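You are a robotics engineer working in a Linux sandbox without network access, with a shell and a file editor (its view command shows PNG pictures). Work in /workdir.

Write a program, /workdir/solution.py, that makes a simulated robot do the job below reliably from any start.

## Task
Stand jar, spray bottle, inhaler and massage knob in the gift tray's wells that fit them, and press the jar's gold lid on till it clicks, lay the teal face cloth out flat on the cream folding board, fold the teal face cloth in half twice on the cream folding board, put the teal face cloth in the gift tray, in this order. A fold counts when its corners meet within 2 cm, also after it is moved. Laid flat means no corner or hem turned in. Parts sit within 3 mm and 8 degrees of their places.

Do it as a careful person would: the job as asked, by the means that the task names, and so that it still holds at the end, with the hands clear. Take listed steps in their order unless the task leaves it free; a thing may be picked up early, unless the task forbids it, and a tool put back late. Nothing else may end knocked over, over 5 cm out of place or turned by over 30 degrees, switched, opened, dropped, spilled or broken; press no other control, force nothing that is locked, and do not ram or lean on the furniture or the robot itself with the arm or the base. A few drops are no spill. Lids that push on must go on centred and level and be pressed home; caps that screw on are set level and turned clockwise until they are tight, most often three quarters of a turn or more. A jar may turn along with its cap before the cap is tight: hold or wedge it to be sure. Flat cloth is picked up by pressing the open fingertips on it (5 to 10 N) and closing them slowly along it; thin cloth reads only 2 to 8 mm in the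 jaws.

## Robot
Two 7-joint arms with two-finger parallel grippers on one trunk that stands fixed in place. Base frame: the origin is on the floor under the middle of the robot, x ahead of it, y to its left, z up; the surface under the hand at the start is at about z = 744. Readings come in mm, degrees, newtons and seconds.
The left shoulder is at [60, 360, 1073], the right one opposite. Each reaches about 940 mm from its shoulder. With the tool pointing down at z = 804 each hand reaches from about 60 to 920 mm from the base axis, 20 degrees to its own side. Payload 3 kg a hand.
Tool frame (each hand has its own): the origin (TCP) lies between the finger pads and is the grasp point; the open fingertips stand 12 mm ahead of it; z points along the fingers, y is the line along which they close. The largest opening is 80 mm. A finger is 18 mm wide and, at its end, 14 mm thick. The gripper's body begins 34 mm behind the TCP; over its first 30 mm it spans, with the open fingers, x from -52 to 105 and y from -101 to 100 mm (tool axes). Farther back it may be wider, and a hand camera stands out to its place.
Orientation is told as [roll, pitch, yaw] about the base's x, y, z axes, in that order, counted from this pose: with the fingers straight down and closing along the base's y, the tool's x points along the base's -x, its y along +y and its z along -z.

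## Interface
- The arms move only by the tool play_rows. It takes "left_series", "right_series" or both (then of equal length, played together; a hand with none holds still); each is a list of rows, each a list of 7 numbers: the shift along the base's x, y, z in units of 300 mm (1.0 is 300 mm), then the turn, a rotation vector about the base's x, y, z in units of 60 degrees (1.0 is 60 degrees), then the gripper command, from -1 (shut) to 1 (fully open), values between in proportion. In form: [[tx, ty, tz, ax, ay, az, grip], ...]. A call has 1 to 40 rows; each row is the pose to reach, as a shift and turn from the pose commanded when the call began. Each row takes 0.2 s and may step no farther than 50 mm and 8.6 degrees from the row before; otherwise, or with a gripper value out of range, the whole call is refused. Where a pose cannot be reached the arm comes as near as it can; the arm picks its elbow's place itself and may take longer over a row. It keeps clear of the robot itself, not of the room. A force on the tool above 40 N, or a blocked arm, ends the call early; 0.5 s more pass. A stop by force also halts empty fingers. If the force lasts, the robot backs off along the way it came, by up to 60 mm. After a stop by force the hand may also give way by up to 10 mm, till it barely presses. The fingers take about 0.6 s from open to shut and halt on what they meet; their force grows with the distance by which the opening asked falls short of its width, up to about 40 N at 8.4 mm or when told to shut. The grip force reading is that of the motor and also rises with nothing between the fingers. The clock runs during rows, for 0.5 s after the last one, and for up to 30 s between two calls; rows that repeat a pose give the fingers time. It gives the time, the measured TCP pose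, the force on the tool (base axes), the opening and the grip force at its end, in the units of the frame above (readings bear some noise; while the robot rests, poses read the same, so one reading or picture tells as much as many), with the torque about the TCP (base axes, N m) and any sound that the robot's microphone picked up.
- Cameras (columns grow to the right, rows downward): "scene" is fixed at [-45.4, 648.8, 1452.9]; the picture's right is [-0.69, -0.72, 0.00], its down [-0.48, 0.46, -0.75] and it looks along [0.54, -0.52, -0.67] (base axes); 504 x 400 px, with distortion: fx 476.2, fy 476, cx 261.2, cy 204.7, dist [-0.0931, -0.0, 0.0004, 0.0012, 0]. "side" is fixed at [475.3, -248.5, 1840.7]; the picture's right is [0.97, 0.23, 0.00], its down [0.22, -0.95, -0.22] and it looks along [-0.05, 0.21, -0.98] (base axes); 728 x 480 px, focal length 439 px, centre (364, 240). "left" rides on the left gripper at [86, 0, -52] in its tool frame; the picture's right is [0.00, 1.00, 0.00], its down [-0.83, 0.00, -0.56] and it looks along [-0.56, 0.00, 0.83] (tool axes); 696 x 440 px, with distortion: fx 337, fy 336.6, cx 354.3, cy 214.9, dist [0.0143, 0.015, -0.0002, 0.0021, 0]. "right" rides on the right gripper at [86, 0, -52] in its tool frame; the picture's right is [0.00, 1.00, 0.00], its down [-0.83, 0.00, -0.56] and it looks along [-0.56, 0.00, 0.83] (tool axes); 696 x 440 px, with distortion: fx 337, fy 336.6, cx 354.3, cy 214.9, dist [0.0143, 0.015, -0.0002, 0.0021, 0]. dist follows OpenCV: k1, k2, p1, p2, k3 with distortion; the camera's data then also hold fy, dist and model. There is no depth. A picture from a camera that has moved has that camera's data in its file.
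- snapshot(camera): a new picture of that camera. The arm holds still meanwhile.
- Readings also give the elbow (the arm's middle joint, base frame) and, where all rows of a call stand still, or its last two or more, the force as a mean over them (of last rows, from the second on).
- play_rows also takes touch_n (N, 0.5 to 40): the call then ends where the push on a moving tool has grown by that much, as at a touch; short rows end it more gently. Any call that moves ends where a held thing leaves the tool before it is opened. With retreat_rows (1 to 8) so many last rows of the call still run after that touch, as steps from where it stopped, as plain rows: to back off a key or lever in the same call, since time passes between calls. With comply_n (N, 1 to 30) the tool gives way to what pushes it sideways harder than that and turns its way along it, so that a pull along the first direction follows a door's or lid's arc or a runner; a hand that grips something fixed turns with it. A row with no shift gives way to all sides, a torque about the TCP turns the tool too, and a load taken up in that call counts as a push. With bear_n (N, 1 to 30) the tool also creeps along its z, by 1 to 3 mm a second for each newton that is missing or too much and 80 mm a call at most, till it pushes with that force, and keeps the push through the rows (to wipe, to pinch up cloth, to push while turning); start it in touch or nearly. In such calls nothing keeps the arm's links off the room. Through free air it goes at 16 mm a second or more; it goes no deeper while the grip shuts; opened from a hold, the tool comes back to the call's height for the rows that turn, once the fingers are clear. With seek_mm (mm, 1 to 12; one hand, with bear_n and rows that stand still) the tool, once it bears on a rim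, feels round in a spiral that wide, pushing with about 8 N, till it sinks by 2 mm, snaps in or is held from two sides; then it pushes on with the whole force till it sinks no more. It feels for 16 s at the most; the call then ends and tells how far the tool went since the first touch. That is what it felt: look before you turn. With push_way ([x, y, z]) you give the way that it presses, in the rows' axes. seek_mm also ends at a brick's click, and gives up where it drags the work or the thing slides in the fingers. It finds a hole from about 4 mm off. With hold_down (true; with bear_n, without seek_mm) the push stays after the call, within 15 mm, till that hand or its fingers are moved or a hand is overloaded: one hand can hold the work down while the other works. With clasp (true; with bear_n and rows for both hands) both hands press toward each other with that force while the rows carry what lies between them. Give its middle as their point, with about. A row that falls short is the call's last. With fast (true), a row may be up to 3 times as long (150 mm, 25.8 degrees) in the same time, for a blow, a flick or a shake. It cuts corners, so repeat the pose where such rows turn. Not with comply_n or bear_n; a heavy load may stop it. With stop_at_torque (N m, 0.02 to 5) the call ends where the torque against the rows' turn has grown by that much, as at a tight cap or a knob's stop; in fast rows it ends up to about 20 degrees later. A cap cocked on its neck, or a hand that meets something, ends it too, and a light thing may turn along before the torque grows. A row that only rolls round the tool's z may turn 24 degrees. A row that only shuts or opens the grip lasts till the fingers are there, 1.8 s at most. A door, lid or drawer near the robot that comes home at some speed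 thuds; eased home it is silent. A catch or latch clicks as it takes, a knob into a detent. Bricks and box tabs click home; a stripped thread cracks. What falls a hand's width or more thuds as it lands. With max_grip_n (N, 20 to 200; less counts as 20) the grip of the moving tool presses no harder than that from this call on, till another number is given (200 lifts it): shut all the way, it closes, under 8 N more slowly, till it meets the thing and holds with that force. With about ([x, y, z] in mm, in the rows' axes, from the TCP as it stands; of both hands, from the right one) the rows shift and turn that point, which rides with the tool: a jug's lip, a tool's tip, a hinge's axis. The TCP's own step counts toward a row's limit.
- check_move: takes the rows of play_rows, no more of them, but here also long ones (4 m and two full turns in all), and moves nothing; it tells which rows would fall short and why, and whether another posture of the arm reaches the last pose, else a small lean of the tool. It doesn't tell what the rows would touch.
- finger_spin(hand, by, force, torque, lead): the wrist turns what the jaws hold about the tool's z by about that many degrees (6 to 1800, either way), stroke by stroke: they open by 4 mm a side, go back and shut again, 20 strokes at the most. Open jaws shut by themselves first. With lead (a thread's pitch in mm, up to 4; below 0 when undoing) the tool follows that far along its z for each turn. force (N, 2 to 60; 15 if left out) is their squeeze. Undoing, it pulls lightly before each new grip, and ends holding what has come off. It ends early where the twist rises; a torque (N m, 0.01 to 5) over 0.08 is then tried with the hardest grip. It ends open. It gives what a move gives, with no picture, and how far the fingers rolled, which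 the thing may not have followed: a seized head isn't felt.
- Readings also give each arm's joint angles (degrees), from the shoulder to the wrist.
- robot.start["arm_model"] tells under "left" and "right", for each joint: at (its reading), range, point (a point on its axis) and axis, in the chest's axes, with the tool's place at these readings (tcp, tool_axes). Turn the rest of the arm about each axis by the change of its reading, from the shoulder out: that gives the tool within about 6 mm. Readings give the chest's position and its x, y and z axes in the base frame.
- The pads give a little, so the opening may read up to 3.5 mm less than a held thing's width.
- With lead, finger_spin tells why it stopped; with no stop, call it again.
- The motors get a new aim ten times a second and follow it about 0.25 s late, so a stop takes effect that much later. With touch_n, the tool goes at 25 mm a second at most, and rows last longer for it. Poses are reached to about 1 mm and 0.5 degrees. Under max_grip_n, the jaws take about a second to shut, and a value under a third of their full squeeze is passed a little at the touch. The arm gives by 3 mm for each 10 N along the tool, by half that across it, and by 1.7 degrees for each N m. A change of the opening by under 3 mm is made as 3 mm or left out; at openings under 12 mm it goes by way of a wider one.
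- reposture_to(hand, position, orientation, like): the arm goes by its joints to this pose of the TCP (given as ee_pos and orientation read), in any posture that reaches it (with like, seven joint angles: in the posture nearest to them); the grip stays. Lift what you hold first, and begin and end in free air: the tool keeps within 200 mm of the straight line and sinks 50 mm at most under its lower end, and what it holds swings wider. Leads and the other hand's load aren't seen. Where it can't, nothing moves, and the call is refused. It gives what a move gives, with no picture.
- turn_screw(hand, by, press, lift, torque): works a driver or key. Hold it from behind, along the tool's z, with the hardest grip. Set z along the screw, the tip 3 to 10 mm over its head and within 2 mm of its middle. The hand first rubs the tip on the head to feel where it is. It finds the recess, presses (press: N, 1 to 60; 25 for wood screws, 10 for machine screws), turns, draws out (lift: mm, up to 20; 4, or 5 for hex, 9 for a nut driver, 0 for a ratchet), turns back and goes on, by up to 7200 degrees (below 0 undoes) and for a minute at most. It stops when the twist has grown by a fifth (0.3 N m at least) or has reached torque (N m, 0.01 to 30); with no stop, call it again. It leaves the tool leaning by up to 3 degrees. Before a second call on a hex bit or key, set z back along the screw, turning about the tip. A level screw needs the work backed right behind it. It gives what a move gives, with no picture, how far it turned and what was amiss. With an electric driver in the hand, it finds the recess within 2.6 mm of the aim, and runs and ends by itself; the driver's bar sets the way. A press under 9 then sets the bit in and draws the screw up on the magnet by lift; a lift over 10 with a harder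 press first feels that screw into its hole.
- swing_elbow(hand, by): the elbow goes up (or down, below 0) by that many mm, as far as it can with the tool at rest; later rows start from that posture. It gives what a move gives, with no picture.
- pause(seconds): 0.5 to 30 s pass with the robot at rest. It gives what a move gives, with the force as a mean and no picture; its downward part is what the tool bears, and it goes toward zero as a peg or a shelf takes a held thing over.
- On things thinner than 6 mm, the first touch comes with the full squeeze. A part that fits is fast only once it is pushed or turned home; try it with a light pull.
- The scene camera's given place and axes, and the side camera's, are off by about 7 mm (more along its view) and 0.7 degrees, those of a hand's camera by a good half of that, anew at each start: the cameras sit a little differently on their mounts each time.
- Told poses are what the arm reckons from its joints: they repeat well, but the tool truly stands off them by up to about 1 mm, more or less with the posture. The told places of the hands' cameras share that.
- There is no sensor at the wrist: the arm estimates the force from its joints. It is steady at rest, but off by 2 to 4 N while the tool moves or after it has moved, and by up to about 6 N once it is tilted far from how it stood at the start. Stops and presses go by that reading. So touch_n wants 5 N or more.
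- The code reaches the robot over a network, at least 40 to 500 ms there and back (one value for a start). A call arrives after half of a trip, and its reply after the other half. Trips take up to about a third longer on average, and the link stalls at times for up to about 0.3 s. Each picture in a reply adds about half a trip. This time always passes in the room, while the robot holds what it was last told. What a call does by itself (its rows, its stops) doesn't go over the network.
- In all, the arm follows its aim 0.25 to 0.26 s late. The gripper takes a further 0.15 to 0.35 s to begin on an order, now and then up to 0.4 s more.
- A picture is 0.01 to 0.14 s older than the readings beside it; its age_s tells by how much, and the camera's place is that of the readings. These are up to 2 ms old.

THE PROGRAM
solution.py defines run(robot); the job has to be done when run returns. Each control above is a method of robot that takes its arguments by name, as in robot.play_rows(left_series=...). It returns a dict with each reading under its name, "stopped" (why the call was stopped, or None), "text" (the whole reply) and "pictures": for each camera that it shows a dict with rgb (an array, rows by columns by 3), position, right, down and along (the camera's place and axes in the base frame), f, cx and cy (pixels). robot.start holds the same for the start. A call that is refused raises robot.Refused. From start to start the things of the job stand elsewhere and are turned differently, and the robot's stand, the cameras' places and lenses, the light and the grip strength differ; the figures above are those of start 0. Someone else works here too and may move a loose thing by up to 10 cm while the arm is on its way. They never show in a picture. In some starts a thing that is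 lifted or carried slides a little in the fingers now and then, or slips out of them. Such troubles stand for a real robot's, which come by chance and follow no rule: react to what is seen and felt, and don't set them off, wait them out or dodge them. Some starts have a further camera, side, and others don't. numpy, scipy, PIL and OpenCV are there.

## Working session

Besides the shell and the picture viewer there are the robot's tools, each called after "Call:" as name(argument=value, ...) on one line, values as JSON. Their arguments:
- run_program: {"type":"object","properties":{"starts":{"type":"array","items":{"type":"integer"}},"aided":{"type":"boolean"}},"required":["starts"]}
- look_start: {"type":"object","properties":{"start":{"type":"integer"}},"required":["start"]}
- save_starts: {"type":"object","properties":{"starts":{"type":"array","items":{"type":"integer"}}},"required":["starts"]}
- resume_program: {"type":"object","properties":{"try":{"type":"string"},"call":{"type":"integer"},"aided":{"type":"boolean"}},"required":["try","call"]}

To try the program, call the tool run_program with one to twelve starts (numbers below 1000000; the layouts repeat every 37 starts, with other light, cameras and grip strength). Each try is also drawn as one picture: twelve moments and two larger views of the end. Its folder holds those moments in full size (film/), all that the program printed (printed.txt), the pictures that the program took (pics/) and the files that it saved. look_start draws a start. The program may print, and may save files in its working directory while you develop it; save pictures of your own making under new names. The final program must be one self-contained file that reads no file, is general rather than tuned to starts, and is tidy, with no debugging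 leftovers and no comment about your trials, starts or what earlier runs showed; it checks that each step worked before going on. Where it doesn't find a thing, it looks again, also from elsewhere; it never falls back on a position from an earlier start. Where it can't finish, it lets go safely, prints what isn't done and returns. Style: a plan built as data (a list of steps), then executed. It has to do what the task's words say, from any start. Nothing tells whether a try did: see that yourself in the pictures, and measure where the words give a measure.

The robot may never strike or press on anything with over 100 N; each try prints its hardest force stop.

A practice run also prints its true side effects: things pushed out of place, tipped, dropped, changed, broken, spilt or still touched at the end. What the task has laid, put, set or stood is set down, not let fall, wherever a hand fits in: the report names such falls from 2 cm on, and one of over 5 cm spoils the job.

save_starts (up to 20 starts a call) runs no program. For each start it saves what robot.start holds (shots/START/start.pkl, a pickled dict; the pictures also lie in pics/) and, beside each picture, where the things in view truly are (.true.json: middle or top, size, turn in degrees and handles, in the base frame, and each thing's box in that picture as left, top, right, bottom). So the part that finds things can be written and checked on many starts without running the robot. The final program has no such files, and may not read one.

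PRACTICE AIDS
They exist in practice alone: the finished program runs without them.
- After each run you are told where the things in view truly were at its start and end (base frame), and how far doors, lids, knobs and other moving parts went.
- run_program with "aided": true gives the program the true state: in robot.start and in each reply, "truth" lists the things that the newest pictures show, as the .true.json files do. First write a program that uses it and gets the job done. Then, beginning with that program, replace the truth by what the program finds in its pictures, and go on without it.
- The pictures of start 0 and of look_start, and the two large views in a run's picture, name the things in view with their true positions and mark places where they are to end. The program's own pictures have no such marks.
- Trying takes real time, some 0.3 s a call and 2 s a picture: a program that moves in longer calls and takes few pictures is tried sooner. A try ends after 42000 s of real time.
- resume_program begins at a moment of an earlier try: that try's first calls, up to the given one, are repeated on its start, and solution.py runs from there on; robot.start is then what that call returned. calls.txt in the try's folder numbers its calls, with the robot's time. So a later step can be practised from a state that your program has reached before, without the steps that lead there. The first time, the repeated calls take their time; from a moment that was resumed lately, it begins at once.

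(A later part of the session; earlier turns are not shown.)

```bash
cd /workdir; for r in 015_start28 016_start0; do sed -e "s/'truth': \[.*//" runs/$r/printed.txt | cut -c1-1500; echo ------; done
```

```text
start {'stopped': None, 'clock': 132.2, 'left_ee_pos': [408.4, 298.0, 991.5], 'left_orientation': [0.1, -19.7, 9.9], 'left_ft_force': [0.1, 1.4, 0.1], 'left_ft_torque': [-0.19, -0.06, 0.07], 'left_width': 80.2, 'left_gripper_force': 0.0, 'left_joint angles': [16.8, -9.8, 2.3, 140.9, 163.1, -32.7, -138.1], 'left_elbow': [85.2, 348.9, 1398.0], 'left hand out of reach, approached as far as the arm can': 'row 9 (row 9: joint 5, 6 at its end (1 is at the shoulder); short by 36.0 mm and 3.0 degrees)', "left joints allow a turn about the tool's z of": [70.0, -250.0], 
check left hand would fall short: row 1 (row 1: joint 5, 6 at its end (1 is at the shoulder); short by 281.0 mm and 0.0 degrees; another posture of the arm reaches the last pose)
play {'stopped': None, 'clock': 133.9, 'left_ee_pos': [402.9, 317.4, 996.9], 'left_orientation': [-0.4, -19.8, 10.0], 'left_ft_force': [0.4, 0.0, 0.0], 'left_ft_torque': [-0.01, -0.12, 0.02], 'left_width': 80.2, 'left_gripper_force': 0.1, 'left_joint angles': [16.7, -12.4, -1.5, 142.3, 164.6, -32.7, -143.2], 'left_elbow': [73.0, 358.0, 1399.0], 'left hand out of reach, approached as far as the arm can': 'row 4 (row 4: joint 5, 6 at its end (1 is at the shoulder); short by 8.0 mm and 1.0 degrees)', "left joints allow a turn about the tool's z of": [70.0, -260.0], 
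reposture {'stopped': None, 'clock': 138.7, 'left_ee_pos': [329.5, 560.4, 1100.0], 'left_orientation': [0.0, 0.2, 0.2], 'left_ft_force': [-0.3, 0.4, -0.1], 'left_ft_torque': [-0.08, -0.08, 0.09], 'left_width': 80.2, 'left_gripper_force': 0.0, 'left_joint angles': [-36.1, -39.9, -0.3, 151.0, -0.4, 69.1, -36.1], 'left_elbow': [-53.0, 277.9, 1368.2], 
------
start {'stopped': None, 'clock': 344.2, 'left_ee_pos': [580.1, -68.0, 790.5], 'left_orientation': [0.0, -0.1, -1.6], 'left_ft_force': [1.1, 1.4, 0.6], 'left_ft_torque': [-0.2, 0.04, -0.17], 'left_width': 8.0, 'left_gripper_force': 11.6, 'left_joint angles': [163.8, -98.6, -92.2, 91.3, -98.7, 88.0, 73.8], 'left_elbow': [382.9, 367.9, 1023.0], 'left hand out of reach, approached as far as the arm can': 'row 14 (row 14: joint 1, 2 at its end (1 is at the shoulder); short by 4.0 mm and 0.0 degrees)', "left joints allow a turn about the tool's z of": [280.0, -40.0], 
check every row is in reach
play {'stopped': None, 'clock': 346.1, 'left_ee_pos': [555.2, -4.9, 820.4], 'left_orientation': [0.0, 0.0, -1.6], 'left_ft_force': [0.2, -1.3, 0.6], 'left_ft_torque': [0.06, 0.01, -0.1], 'left_width': 80.0, 'left_gripper_force': 0.1, 'left_joint angles': [152.6, -82.8, -100.0, 106.4, -85.8, 78.4, 76.4], 'left_elbow': [377.2, 433.2, 1098.0], "left joints allow a turn about the tool's z of": [280.0, -40.0], 
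reposture {'stopped': None, 'clock': 352.2, 'left_ee_pos': [330.2, 560.0, 1099.7], 'left_orientation': [0.1, -0.1, 0.0], 'left_ft_force': [-0.6, -0.1, -1.8], 'left_ft_torque': [0.01, -0.09, -0.02], 'left_width': 80.0, 'left_gripper_force': 0.0, 'left_joint angles': [-36.3, -40.1, -0.2, 151.2, -0.1, 68.7, -36.4], 'left_elbow': [-53.1, 277.1, 1368.0], 
------
```

```bash
cd /workdir; cat tools/folds.py; python3 tools/folds.py 014_start0 014_start1 014_start17 014_start34 | cut -c1-200; cat tools/pics.py
```

```text
import sys,re,ast,itertools,numpy as np
for d in sys.argv[1:]:
    print('==',d); on=False; last=None
    for l in open(f'/workdir/runs/{d}/log.txt'):
        m=re.match(r'#(\d+) look (\w+) (\(.*\))',l)
        if l.startswith('> lay_flat'): on=False
        if l.startswith(('> fold','> stow','> mend','> nudge')):
            if not on and last: print(last)
            on=True; print(l.strip())
        if m:
            c,op,top=ast.literal_eval(m.group(3)); c=np.array(c)
            ds=sorted(round(np.linalg.norm(a-b)) for a,b in itertools.combinations(c,2))
            s=f"  #{m.group(1)} "+' '.join(f'({a[0]:.0f},{a[1]:.0f},{a[2]-747:.0f})' for a in c)+f' open {op} top {top-747:.0f} d {ds[:2] if ds[2]>100 else ds}'
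            if on and (last is None or s.split(' ',3)[3]!=last.split(' ',3)[3]): print(s)
            last=s
        elif on and l.startswith('#') and ("bear_n" in l or re.search(r'\] 1  ',l) and ' w40' in l or 'stopped' in l and 'touch_n' not in l) :
            print('     ',re.sub(r' F\[[^]]*\]|\{.*\}| \+\d+s','',l.strip())[:150])
        elif on and l.startswith(('meas','gap')): print('   ',l.strip())
== 014_start0
  #160 (661,191,4) (651,-101,6) (356,-95,5) (368,203,0) open 1.0 top 7 d [292, 293]
> fold_once
      #168 [308.1] 6  L [383.1, 187.5, 761.2] [4.2, 0.1, -92.1] w6.8 g10.1 R [372.4, -79.5, 759.7] [-4.3, 0.0, 88.7] w6.5 g5.1
  #170 (649,193,3) (638,-105,7) (618,-99,24) (628,190,17) open 0.47 top 30 d [25, 27]
  #171 (649,193,3) (638,-105,7) (618,-99,24) (628,190,17) open 0.47 top 31 d [25, 27]
      #172 [313.0] 1  L [629.7, 177.2, 772.2] [-0.4, 0.2, -92.5] w40.5 g0.0 R [619.4, -86.0, 771.4] [0.1, 0.0, 88.8] w40.5 g0.1
      #174 [315.4] 1  R [619.3, -86.5, 875.2] [0.2, 0.0, 88.7] w40.5 g0.1
  #178 (650,193,1) (639,-106,1) (655,-101,0) (660,189,16) open 0.51 top 16 d [17, 18]
> fold_again
      #183 [340.9] 6  L [587.2, 177.9, 762.7] [-4.1, 0.0, -1.4] w8.0 g11.4
  #186 (628,-43,60) (641,-90,0) (656,-86,0) (650,-55,80) open 0.21 top 88 d [16, 32, 77, 79, 86, 88]
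  #192 (641,-131,7) (641,-90,0) (658,-86,0) (647,-143,0) open 0.3 top 27 d [15, 17, 42, 49, 53, 58]
> stow
      #201 [370.1] 6  R [586.4, 14.0, 768.4] [-4.2, -0.1, -1.2] w12.0 g39.5
  #205 (636,-319,7) (594,-256,-1) (613,-270,0) (631,-329,0) open 0.23 top 57 d [13, 24, 55, 62, 76, 82]
  #211 (639,-337,7) (600,-271,0) (622,-284,0) (635,-344,0) open 0.28 top 52 d [11, 26, 56, 61, 77, 81]
== 014_start1
  #293 (561,-103,3) (564,195,2) (858,194,6) (856,-98,8) open 0.99 top 8 d [292, 294]
> fold_once
      #301 [596.9] 6  L [583.4, 179.3, 760.0] [4.0, 0.1, -90.4] w10.7 g22.3 R [578.9, -90.0, 759.0] [-4.3, -0.1, 91.1] w6.8 g3.5
  #303 (829,-96,15) (826,194,10) (851,194,7) (843,-103,8) open 0.47 top 28 d [17, 25]
  #304 (828,-96,15) (826,194,10) (851,194,7) (843,-103,8) open 0.47 top 28 d [18, 25]
      #305 [602.8] 1  L [828.5, 179.5, 771.1] [7.8, -1.9, -90.0] w39.9 g0.0 R [828.0, -86.3, 771.4] [-14.9, -4.8, 91.8] w40.0 g0.0
      #307 [605.5] 1  R [827.7, -86.3, 871.1] [-14.9, -4.8, 91.8] w40.4 g0.0
  #311 (854,-100,11) (811,185,19) (846,192,6) (829,-105,2) open 0.5 top 28 d [27, 38]
> fold_again
      #316 [627.8] 6  L [788.6, 177.3, 763.0] [-4.2, 0.0, -1.4] w8.3 g22.7
  #318 (855,-97,12) (796,-80,50) (816,-49,46) (831,-101,2) open 0.25 top 59 d [26, 37, 63, 70, 71, 72]
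      #319 [633.2] 1  L [778.5, -73.8, 778.0] [-10.9, -19.0, 0.1] w40.2 g0.1
  #323 (855,-85,12) (808,-107,4) (843,-93,23) (830,-88,0) open 0.28 top 31 d [18, 27, 28, 29, 42, 53]
> stow
      #329 [657.4] 6  R [795.6, 34.0, 768.2] [-4.6, -22.1, -4.5] w12.7 g23.2
  #333 (692,-300,0) (706,-350,0) (711,-325,6) (662,-291,0) open 0.22 top 60 d [26, 31, 32, 52, 60, 74]
  #339 (691,-313,0) (703,-365,0) (708,-341,6) (660,-305,0) open 0.28 top 32 d [25, 32, 33, 53, 60, 74]
== 014_start17
  #291 (749,401,4) (754,106,9) (464,97,4) (453,395,0) open 1.0 top 9 d [290, 295]
> fold_once
      #299 [620.8] 6  L [470.1, 378.7, 759.4] [4.2, -0.1, -88.6] w8.1 g9.0 R [481.9, 111.2, 758.7] [-4.3, -0.4, 92.0] w7.9 g5.4
  #301 (736,403,3) (749,105,9) (723,108,16) (717,399,16) open 0.48 top 29 d [23, 27]
  #309 (738,402,0) (737,103,3) (751,106,2) (750,399,16) open 0.51 top 16 d [14, 20]
> fold_again
      #314 [649.5] 6  L [680.6, 118.4, 762.1] [3.9, -0.3, 0.8] w10.3 g22.7
  #316 (740,390,0) (716,360,48) (746,370,42) (755,387,11) open 0.24 top 59 d [19, 32, 36, 47, 60, 61]
  #321 (740,390,0) (735,401,17) (749,408,17) (756,387,7) open 0.27 top 40 d [16, 18, 21, 24, 26, 27]
> stow
      #326 [671.7] 6  L [678.5, 275.2, 766.5] [4.0, -0.4, -1.1] w14.3 g21.3
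  #331 (695,-59,33) (704,-16,49) (708,-17,34) (703,-36,40) open 0.11 top 170 d [16, 21, 22, 25, 44, 47]
  #337 (700,-67,0) (706,-28,6) (712,-28,1) (711,-59,5) open 0.23 top 48 d [8, 14, 31, 31, 40, 41]
== 014_start34
  #219 (460,-109,0) (455,189,5) (748,194,9) (755,-102,7) open 1.0 top 9 d [293, 295]
> fold_once
      #227 [465.9] 6  L [471.5, 175.0, 759.5] [4.1, -0.2, -89.1] w7.3 g9.1 R [475.5, -92.9, 760.4] [-4.1, -0.2, 91.3] w7.3 g8.2
  #229 (726,-103,14) (719,190,17) (738,195,6) (743,-104,6) open 0.48 top 26 d [19, 23]
  #230 (726,-103,14) (719,190,17) (738,195,6) (743,-104,6) open 0.48 top 27 d [19, 23]
  #237 (759,-101,16) (757,193,9) (739,195,1) (745,-104,2) open 0.52 top 16 d [20, 20]
> fold_again
      #242 [499.4] 6  L [683.5, 176.7, 763.4] [-4.2, -0.3, 1.1] w7.3 g32.6
  #244 (764,-91,10) (755,-80,50) (711,-57,45) (746,-93,1) open 0.24 top 57 d [20, 42, 50, 51, 67, 72]
  #249 (766,-84,7) (762,-113,3) (746,-96,14) (747,-87,0) open 0.28 top 32 d [17, 20, 24, 26, 30, 30]
> stow
      #255 [529.5] 6  R [687.1, 24.4, 766.8] [-4.2, 0.2, 3.1] w10.9 g37.3
  #259 (717,-272,3) (727,-311,1) (711,-309,7) (705,-297,0) open 0.22 top 51 d [15, 17, 26, 28, 38, 40]
  #265 (717,-272,4) (727,-312,2) (713,-310,7) (705,-297,0) open 0.25 top 51 d [15, 17, 27, 28, 38, 41]
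"""pics.py run COLS SCALE n... [crop x0,y0,x1,y1] : montage of hand looks"""
import sys; sys.path.insert(0,'/workdir/tools')
from off import *
d='/workdir/runs/'+sys.argv[1]; cols=int(sys.argv[2]); sc=float(sys.argv[3]); L=looks(d); a=sys.argv[4:]; crop=None
if 'crop' in a: crop=[int(k) for k in a[-1].split(',')]; a=a[:-2]
ims=[cv2.imread(L[int(n)][1]) for n in a]
if crop: ims=[i[crop[1]:crop[3],crop[0]:crop[2]] for i in ims]
mont(ims,'/workdir/scratch/m.png',cols,sc,a)
```

```bash
cd /workdir; cat tools/seq.sh; tools/seq.sh 014_start26 014_start1 014_start17 | cut -c1-210
```

```text
#!/bin/bash
for d in "$@"; do echo "== $d"; grep -E "^(< see_cloth|> handle|< pinch False|box|> fold|> stow|TROUBLE|#[0-9]+ look (left|right) \()" /workdir/runs/$d/log.txt | awk '/ look /{l=$0;next} /^< see_cloth/{sub(/< see_cloth Cloth/,"");split(l,a," ");print a[1],substr($0,1,110);next} {sub(/> handle /,"    ");print}' | cut -c1-170; done
== 014_start26
#117 (area 0.25 whole True [549.1 519.9]123/33)
    H(105,l[550.2 525.4]78 n8)
#130 (area 0.32 whole True [664.2 471.5]-111/159)
    H(92,l[659.1 469.2]-156 n8)
#144 (area 0.49 whole True [557.8 269.5]102/12 [526.1 366.5]-33/57)
    H(95,l[531.7 367.7]12 n8)
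#158 (area 0.47 whole True [542.  402.1]-64/26 [729.2 298.8]179/89 [700.1 591.9]0/-90 [746.2 587.5]173/-97 [770.4 3
#160 (area 0.47 whole True [542.1 402.2]-64/26 [729.4 300.2]-179/91 [745.7 588.6]173/-97 [702.9 593.7]-6/-96)
    H(68,l[547.4 400.4]-19 n8)
#172 (area 0.48 whole True [688.8 293.2]179/89 [710.6 580.4]174/-96 [511.6 435.9]-80/10 [664.1 584.4]0/-90)
    H(67,l[706.2 576.8]-141 n8)
#186 (area 0.48 whole True [690.2 305.6]179/89 [739.7 588. ]-169/-79 [537.9 466.6]32/-58)
    H(462,l[693.4 573.5]-65 r[571.9 242.6]40 n7)
#206 (area 0.62 whole True [737.4 147.5]41/131 [535.7 358.4]43/-47)
    H(71,l[541.3 358.2]-2 n8)
#220 (area 0.46 whole True [565.9 466.4]-97/-7 [716.2 582.3]-60/-150)
    H(544,l[564.2 452.5]-7 r[590.1 235.7]85 n7)
#241 (area 0.49 whole True [554.2 238.1]29/119 [818.1 366.6]-149/121 [412.5 394.6]-30/60 [794.  406.4]-150/-60)
    H(314,l[806.2 359.3]121 r[566.4 244.9]119 n7)
< pinch False
#251 (area 0.49 whole True [554.1 239.2]28/118 [817.6 366.9]-149/121 [410.1 398.8]-36/54 [794.6 406.6]-153/-63)
    H(366,l[805.6 359.7]121 r[566.4 245.9]118 n7)
< pinch False
#261 (area 0.49 whole True [554.  238.6]29/119 [818.1 366.5]-149/121 [409.6 399.1]-36/54 [794.2 406.4]-151/-61)
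    H(83,l[792.6 400.9]-106 n8)
== 014_start1
#179 (area 0.26 whole True [667.8 419.7]125/-145 [653.7 299.8]-166/104)
    H(92,l[662.2 420.7]170 n8)
< pinch False
#191 (area 0.27 whole True [667.7 424.5]127/-143 [657.6 306.6]-162/108)
    H(88,l[652.6 309.2]153 n8)
#203 (area 0.27 whole True [592.4 248.7]26/116 [668.2 425.2]128/-142 [664.7 281.8]-158/112)
    H(89,l[659.4 284. ]157 n8)
#217 (area 0.36 whole True [773.3 332.9]-41/-131 [615.  -10.4]1/91)
    H(176,r[612.4  89.3]10 l[781.9 324.2]-105 n7)
< pinch False
#224 (area 0.36 whole True [772.5 332.9]-41/-131 [614.7 -11.2]0/90)
    H(236,r[612.4  89.3]10 l[781.9 324.3]-105 n7)
< pinch False
#231 (area 0.36 whole True [773.3 332.3]-42/-132 [614.7 -11.2]0/90)
    H(227,l[706.9 253.1]-55 r[614.8 -10.9]40 n7)
#253 (area 0.43 whole True [640.8 159.5]34/-56 [777.4 -84.7]21/111)
    H(238,l[648.6 147.9]34 r[772.4 -71.6]21 n7)
#273 (area 0.85 whole True [566.5 141.4]14/-76 [875.8 -95.8]-167/103 [ 641.4 -145. ]16/106 [834.2 193. ]-176/-86)
    H(216,l[569.9 127.9]14 r[ 637.4 -131.5]16 n7)
#293 (area 1.01 whole True [564.4 193.8]0/-90 [ 562.4 -104.5]-0/90 [859.9 192.6]179/-91 [858.8 -99.2]-178/92)
> fold_once
    H(185,l[564.3 179.8]-0 r[562.5 -90.5]1 n6)
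#311 (area 0.52 whole True [714.9 199.6]-2/-92 [ 858.9 -101.2]-178/92 [ 700.9 -101.2]0/90)
box [[ 699.3 -102.2]
> fold_again
    H(255,l[787.8 198.8]-92 n6)
#323 (area 0.29 whole True )
box [[ 715.    67.6]
> stow
    H(195,r[795.4  57.3]-96 n8)
#339 (area 0.28 whole True [ 571.9 -352.4]-3/87)
box [[ 70.5 -86.2]
== 014_start17
#146 (area 0.24 whole True [613.2 702.8]131/-139 [431.9 572.3]-45/45)
    H(81,l[437.6 572.3]-0 n8)
#162 (area 0.36 whole True [711.4 580.7]167/-103 [639.7 276.8]146/56 [544.4 352. ]-53/37)
    H(78,l[638.6 282.4]101 n8)
#177 (area 0.40 whole True [689.7 573.3]-68/-158 [514.8 331.3]-20/70 [597.7 303.8]162/72 [744.2 455.1]123/-147)
    H(317,l[676.7 568.1]-68 r[519.6 344.5]-20 n7)
#197 (area 0.44 whole True [550.6 325.7]30/-60 [742.9 395.9]180/-90)
    H(433,l[557.7 313.7]30 r[732.6  92.9]135 n7)
#217 (area 0.34 whole True [632.6 394.7]4/-86 [740.9 407.3]165/-105)
    H(82,l[736.  404.5]-150 n8)
#231 (area 0.56 whole True [536.2 538.5]3/-87 [495.2 241.6]19/109 [684.9 576. ]-173/-83)
    H(262,l[536.8 524.5]3 r[490.6 254.8]19 n7)
#251 (area 0.68 whole True [589.9 458.9]-24/-114 [509.  170.9]-17/73 [733.4  97.8]-159/111 [707.9  86.3]27/117)
    H(210,l[584.2 446.1]-24 r[513.1 184.2]-17 n7)
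#271 (area 0.86 whole True [457.6 362.6]10/-80 [506.1  70.5]7/97 [749.2 109.1]-176/94 [727.4 402.1]177/-93)
    H(250,l[460.  348.8]10 r[504.4  84.4]7 n7)
#291 (area 1.00 whole True [453.3 392.6]2/-88 [462.9  95.5]0/90 [748.7 399.8]-178/-88 [755.4 105.3]180/90)
> fold_once
    H(171,l[453.7 378.6]1 r[462.5 109.5]2 n6)
#309 (area 0.52 whole True [599.4 401.3]2/-88 [603.5 101. ]-1/89 [753.7 401.1]179/-91 [755.2 103.7]-179/91)
box [[602.5  99.5]
> fold_again
    H(156,l[679.8 100.4]91 n6)
#321 (area 0.28 whole True )
box [[753.8 249.3]
> stow
    H(87,l[677.2 251.3]89 n8)
#340 (area 0.24 whole False )
box [[  62.3 -101.2]
```

```bash
cd /workdir; cat tools/cl.py | head -40; python3 tools/cl.py 4 1 014_start26:117:130:144:158:172:186:206:220:241:251:261
```

```text
"""cl.py run... : montage of the views from above that see_cloth took"""
import sys; sys.path.insert(0,'/workdir/tools'); sys.path.insert(0,'/workdir/scratch')
from off import *
from t21 import draw
def see_calls(d):
    out=[]; last=None
    for l in open(d+'/log.txt'):
        m=re.match(r'#(\d+) look (left|right)',l)
        if m: last=int(m.group(1))
        if l.startswith('< see_cloth'): out.append(last)
    return out
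if __name__=='__main__':
    ims=[];labs=[]; cols=int(sys.argv[1]); sc=float(sys.argv[2])
    for d in sys.argv[3:]:
        sel=None
        if ':' in d: d,sel=d.split(':'); sel=[int(k) for k in sel.split(',')]
        d='/workdir/runs/'+d; ns=see_calls(d)
        if sel: ns=[ns[k] for k in sel]
        for n in ns:
            v,r=load(d,n); room=Room(r['board']); cl=sight_cloth(v,room.low-90,room.high+30)
            T=[t for t in r['truth'] or [] if t['name']=='teal face cloth']
            ims.append(draw(v,cl,T[0]['own_corners'] if T else None,(200,230))); labs.append(f"{d.split('start')[1]} #{n}")
    mont(ims,'/workdir/scratch/m.png',cols,sc,labs)Traceback (most recent call last):
  File "/workdir/tools/cl.py", line 16, in <module>
    if ':' in d: d,sel=d.split(':'); sel=[int(k) for k in sel.split(',')]
                 ^^^^^
ValueError: too many values to unpack (expected 2)
```

View /workdir/scratch/m.png

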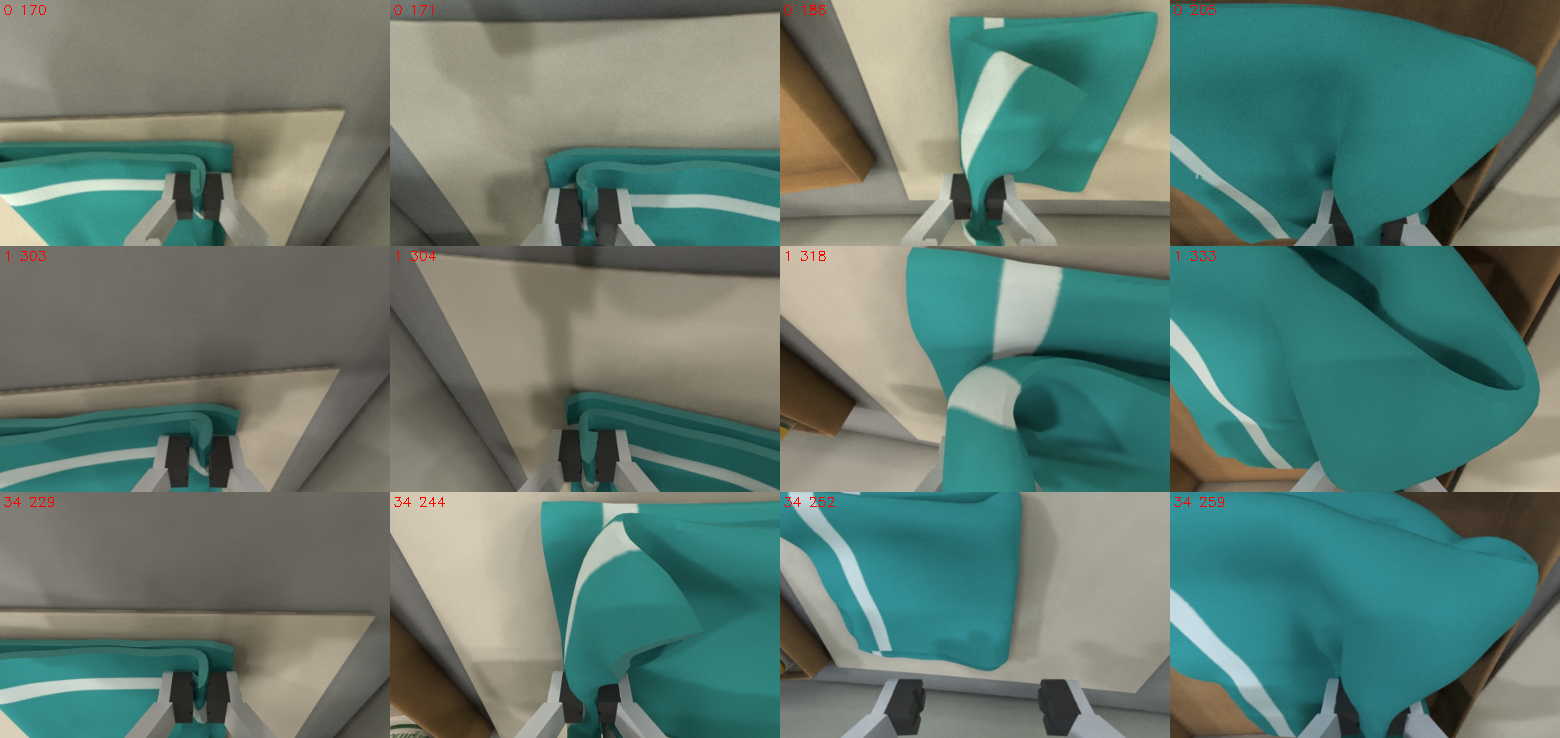

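```bash
cd /workdir; python3 tools/cl.py 4 1 014_start26; grep -n -A8 "^> handle H(314\|^> handle H(366" runs/014_start26/log.txt | cut -c1-200; grep -n -A8 "^> handle H(92,l\[662\|^> handle H(176" runs/014_start1/log.txt | cut -c1-200
```

```text
434:> handle H(314,l[806.2 359.3]121 r[566.4 244.9]119 n7)
435-> pinch H(314,l[806.2 359.3]121 r[566.4 244.9]119 n7)
436-#242 [487.9 +11s] 10  L [798.4, 373.4, 850.1] [4.1, -0.1, 31.2] w40.0 g0.1 F[0.0, -0.1, 0.6] 
437-#243 look left ([[406.0, 405.0, 715.0], [555.0, 240.0, 754.0], [814.0, 367.0, 753.0], [623.0, 399.0, 746.0]], 0.49, 766.0)
438-pinch error [-1.   3.9]
439-#244 [493.4 +14s] 22  R [555.9, 250.2, 864.5] [4.0, -11.9, 27.9] w40.0 g0.0 F[-0.1, -0.9, -1.0] 
440-#245 [494.1 +2s] 2  R [556.4, 249.9, 864.4] [4.0, -11.9, 27.8] w40.0 g0.1 F[-0.1, -0.8, -1.4] 
441-#246 look right ([[406.0, 405.0, 715.0], [555.0, 240.0, 754.0], [814.0, 367.0, 753.0], [623.0, 399.0, 746.0]], 0.49, 766.0)
442-pinch error [0.5 0.9]
--
452:> handle H(366,l[805.6 359.7]121 r[566.4 245.9]118 n7)
453-> pinch H(366,l[805.6 359.7]121 r[566.4 245.9]118 n7)
454-#252 [510.5 +16s] 10  L [797.6, 373.7, 850.1] [4.0, 0.0, 31.1] w40.0 g0.0 F[-0.7, -0.7, -0.4] 
455-#253 look left ([[406.0, 405.0, 715.0], [555.0, 240.0, 754.0], [814.0, 367.0, 753.0], [623.0, 399.0, 746.0]], 0.49, 766.0)
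456-pinch error [-1.   3.2]
457-#254 [515.6 +12s] 22  R [555.1, 250.1, 864.3] [3.9, -11.6, 26.8] w40.0 g0.0 F[-0.1, 0.3, -0.8] 
458-#255 [516.4 +2s] 2  R [555.4, 249.4, 864.4] [3.9, -11.6, 26.8] w40.0 g0.1 F[0.1, 0.6, -0.8] 
459-#256 look right ([[406.0, 405.0, 715.0], [555.0, 240.0, 754.0], [814.0, 367.0, 753.0], [623.0, 399.0, 746.0]], 0.49, 766.0)
460-pinch error [ 0.5 -0.6]
336:> handle H(92,l[662.2 420.7]170 n8)
337-> pinch H(92,l[662.2 420.7]170 n8)
338-#180 [308.0 +19s] 19  L [646.8, 424.5, 846.3] [-4.0, 0.3, -100.1] w40.0 g0.0 F[0.2, 1.4, 0.0] 
339-#181 look left ([[666.0, 423.0, 743.0], [584.0, 329.0, 743.0], [652.0, 299.0, 743.0], [577.0, 499.0, 746.0]], 0.25, 812.0)
340-pinch error [ 2. -1.]
341-#182 [309.7 +8s] 3  L [648.2, 422.0, 777.7] [-4.3, -0.1, -100.5] w40.0 g0.1 F[1.1, 1.5, -0.2] 
342-#183 [311.1 +12s] 2 {'touch_n': 5} L [648.8, 422.4, 768.6] [-4.1, -0.2, -100.5] w40.0 g0.0 F[0.9, 0.0, -0.6] stopped in row 2 (left hand): the force on the tool changed by as much as was asked; th
343-#184 [314.4 +56s] 6 {'bear_n': 6} L [648.2, 423.7, 756.2] [-4.0, -0.1, -100.5] w0.0 g17.2 F[-2.4, -1.2, 7.9] 
344-#185 [315.3 +9s] 1  L [647.3, 422.9, 763.7] [-4.0, -0.2, -100.5] w0.0 g17.3 F[-0.8, -0.2, -1.3] 
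--
401:> handle H(176,r[612.4  89.3]10 l[781.9 324.2]-105 n7)
402-> pinch H(176,r[612.4  89.3]10 l[781.9 324.2]-105 n7)
403-#218 [398.4 +14s] 19  R [594.2, 29.1, 889.3] [-3.4, 0.2, 88.9] w40.0 g0.0 F[2.1, -1.3, -1.7] 
404-#219 [399.3 +2s] 4  R [594.4, 27.7, 889.4] [-3.5, 0.1, 88.9] w40.0 g0.0 F[1.5, -0.7, -0.9] 
405-#220 look right ([[647.0, -10.0, 751.0], [702.0, 256.0, 743.0], [770.0, 326.0, 743.0], [625.0, 170.0, 747.0]], 0.37, 786.0)
406-pinch error [-1.   0.5]
407-< pinch False
408-< handle False
409-> see_cloth None
```

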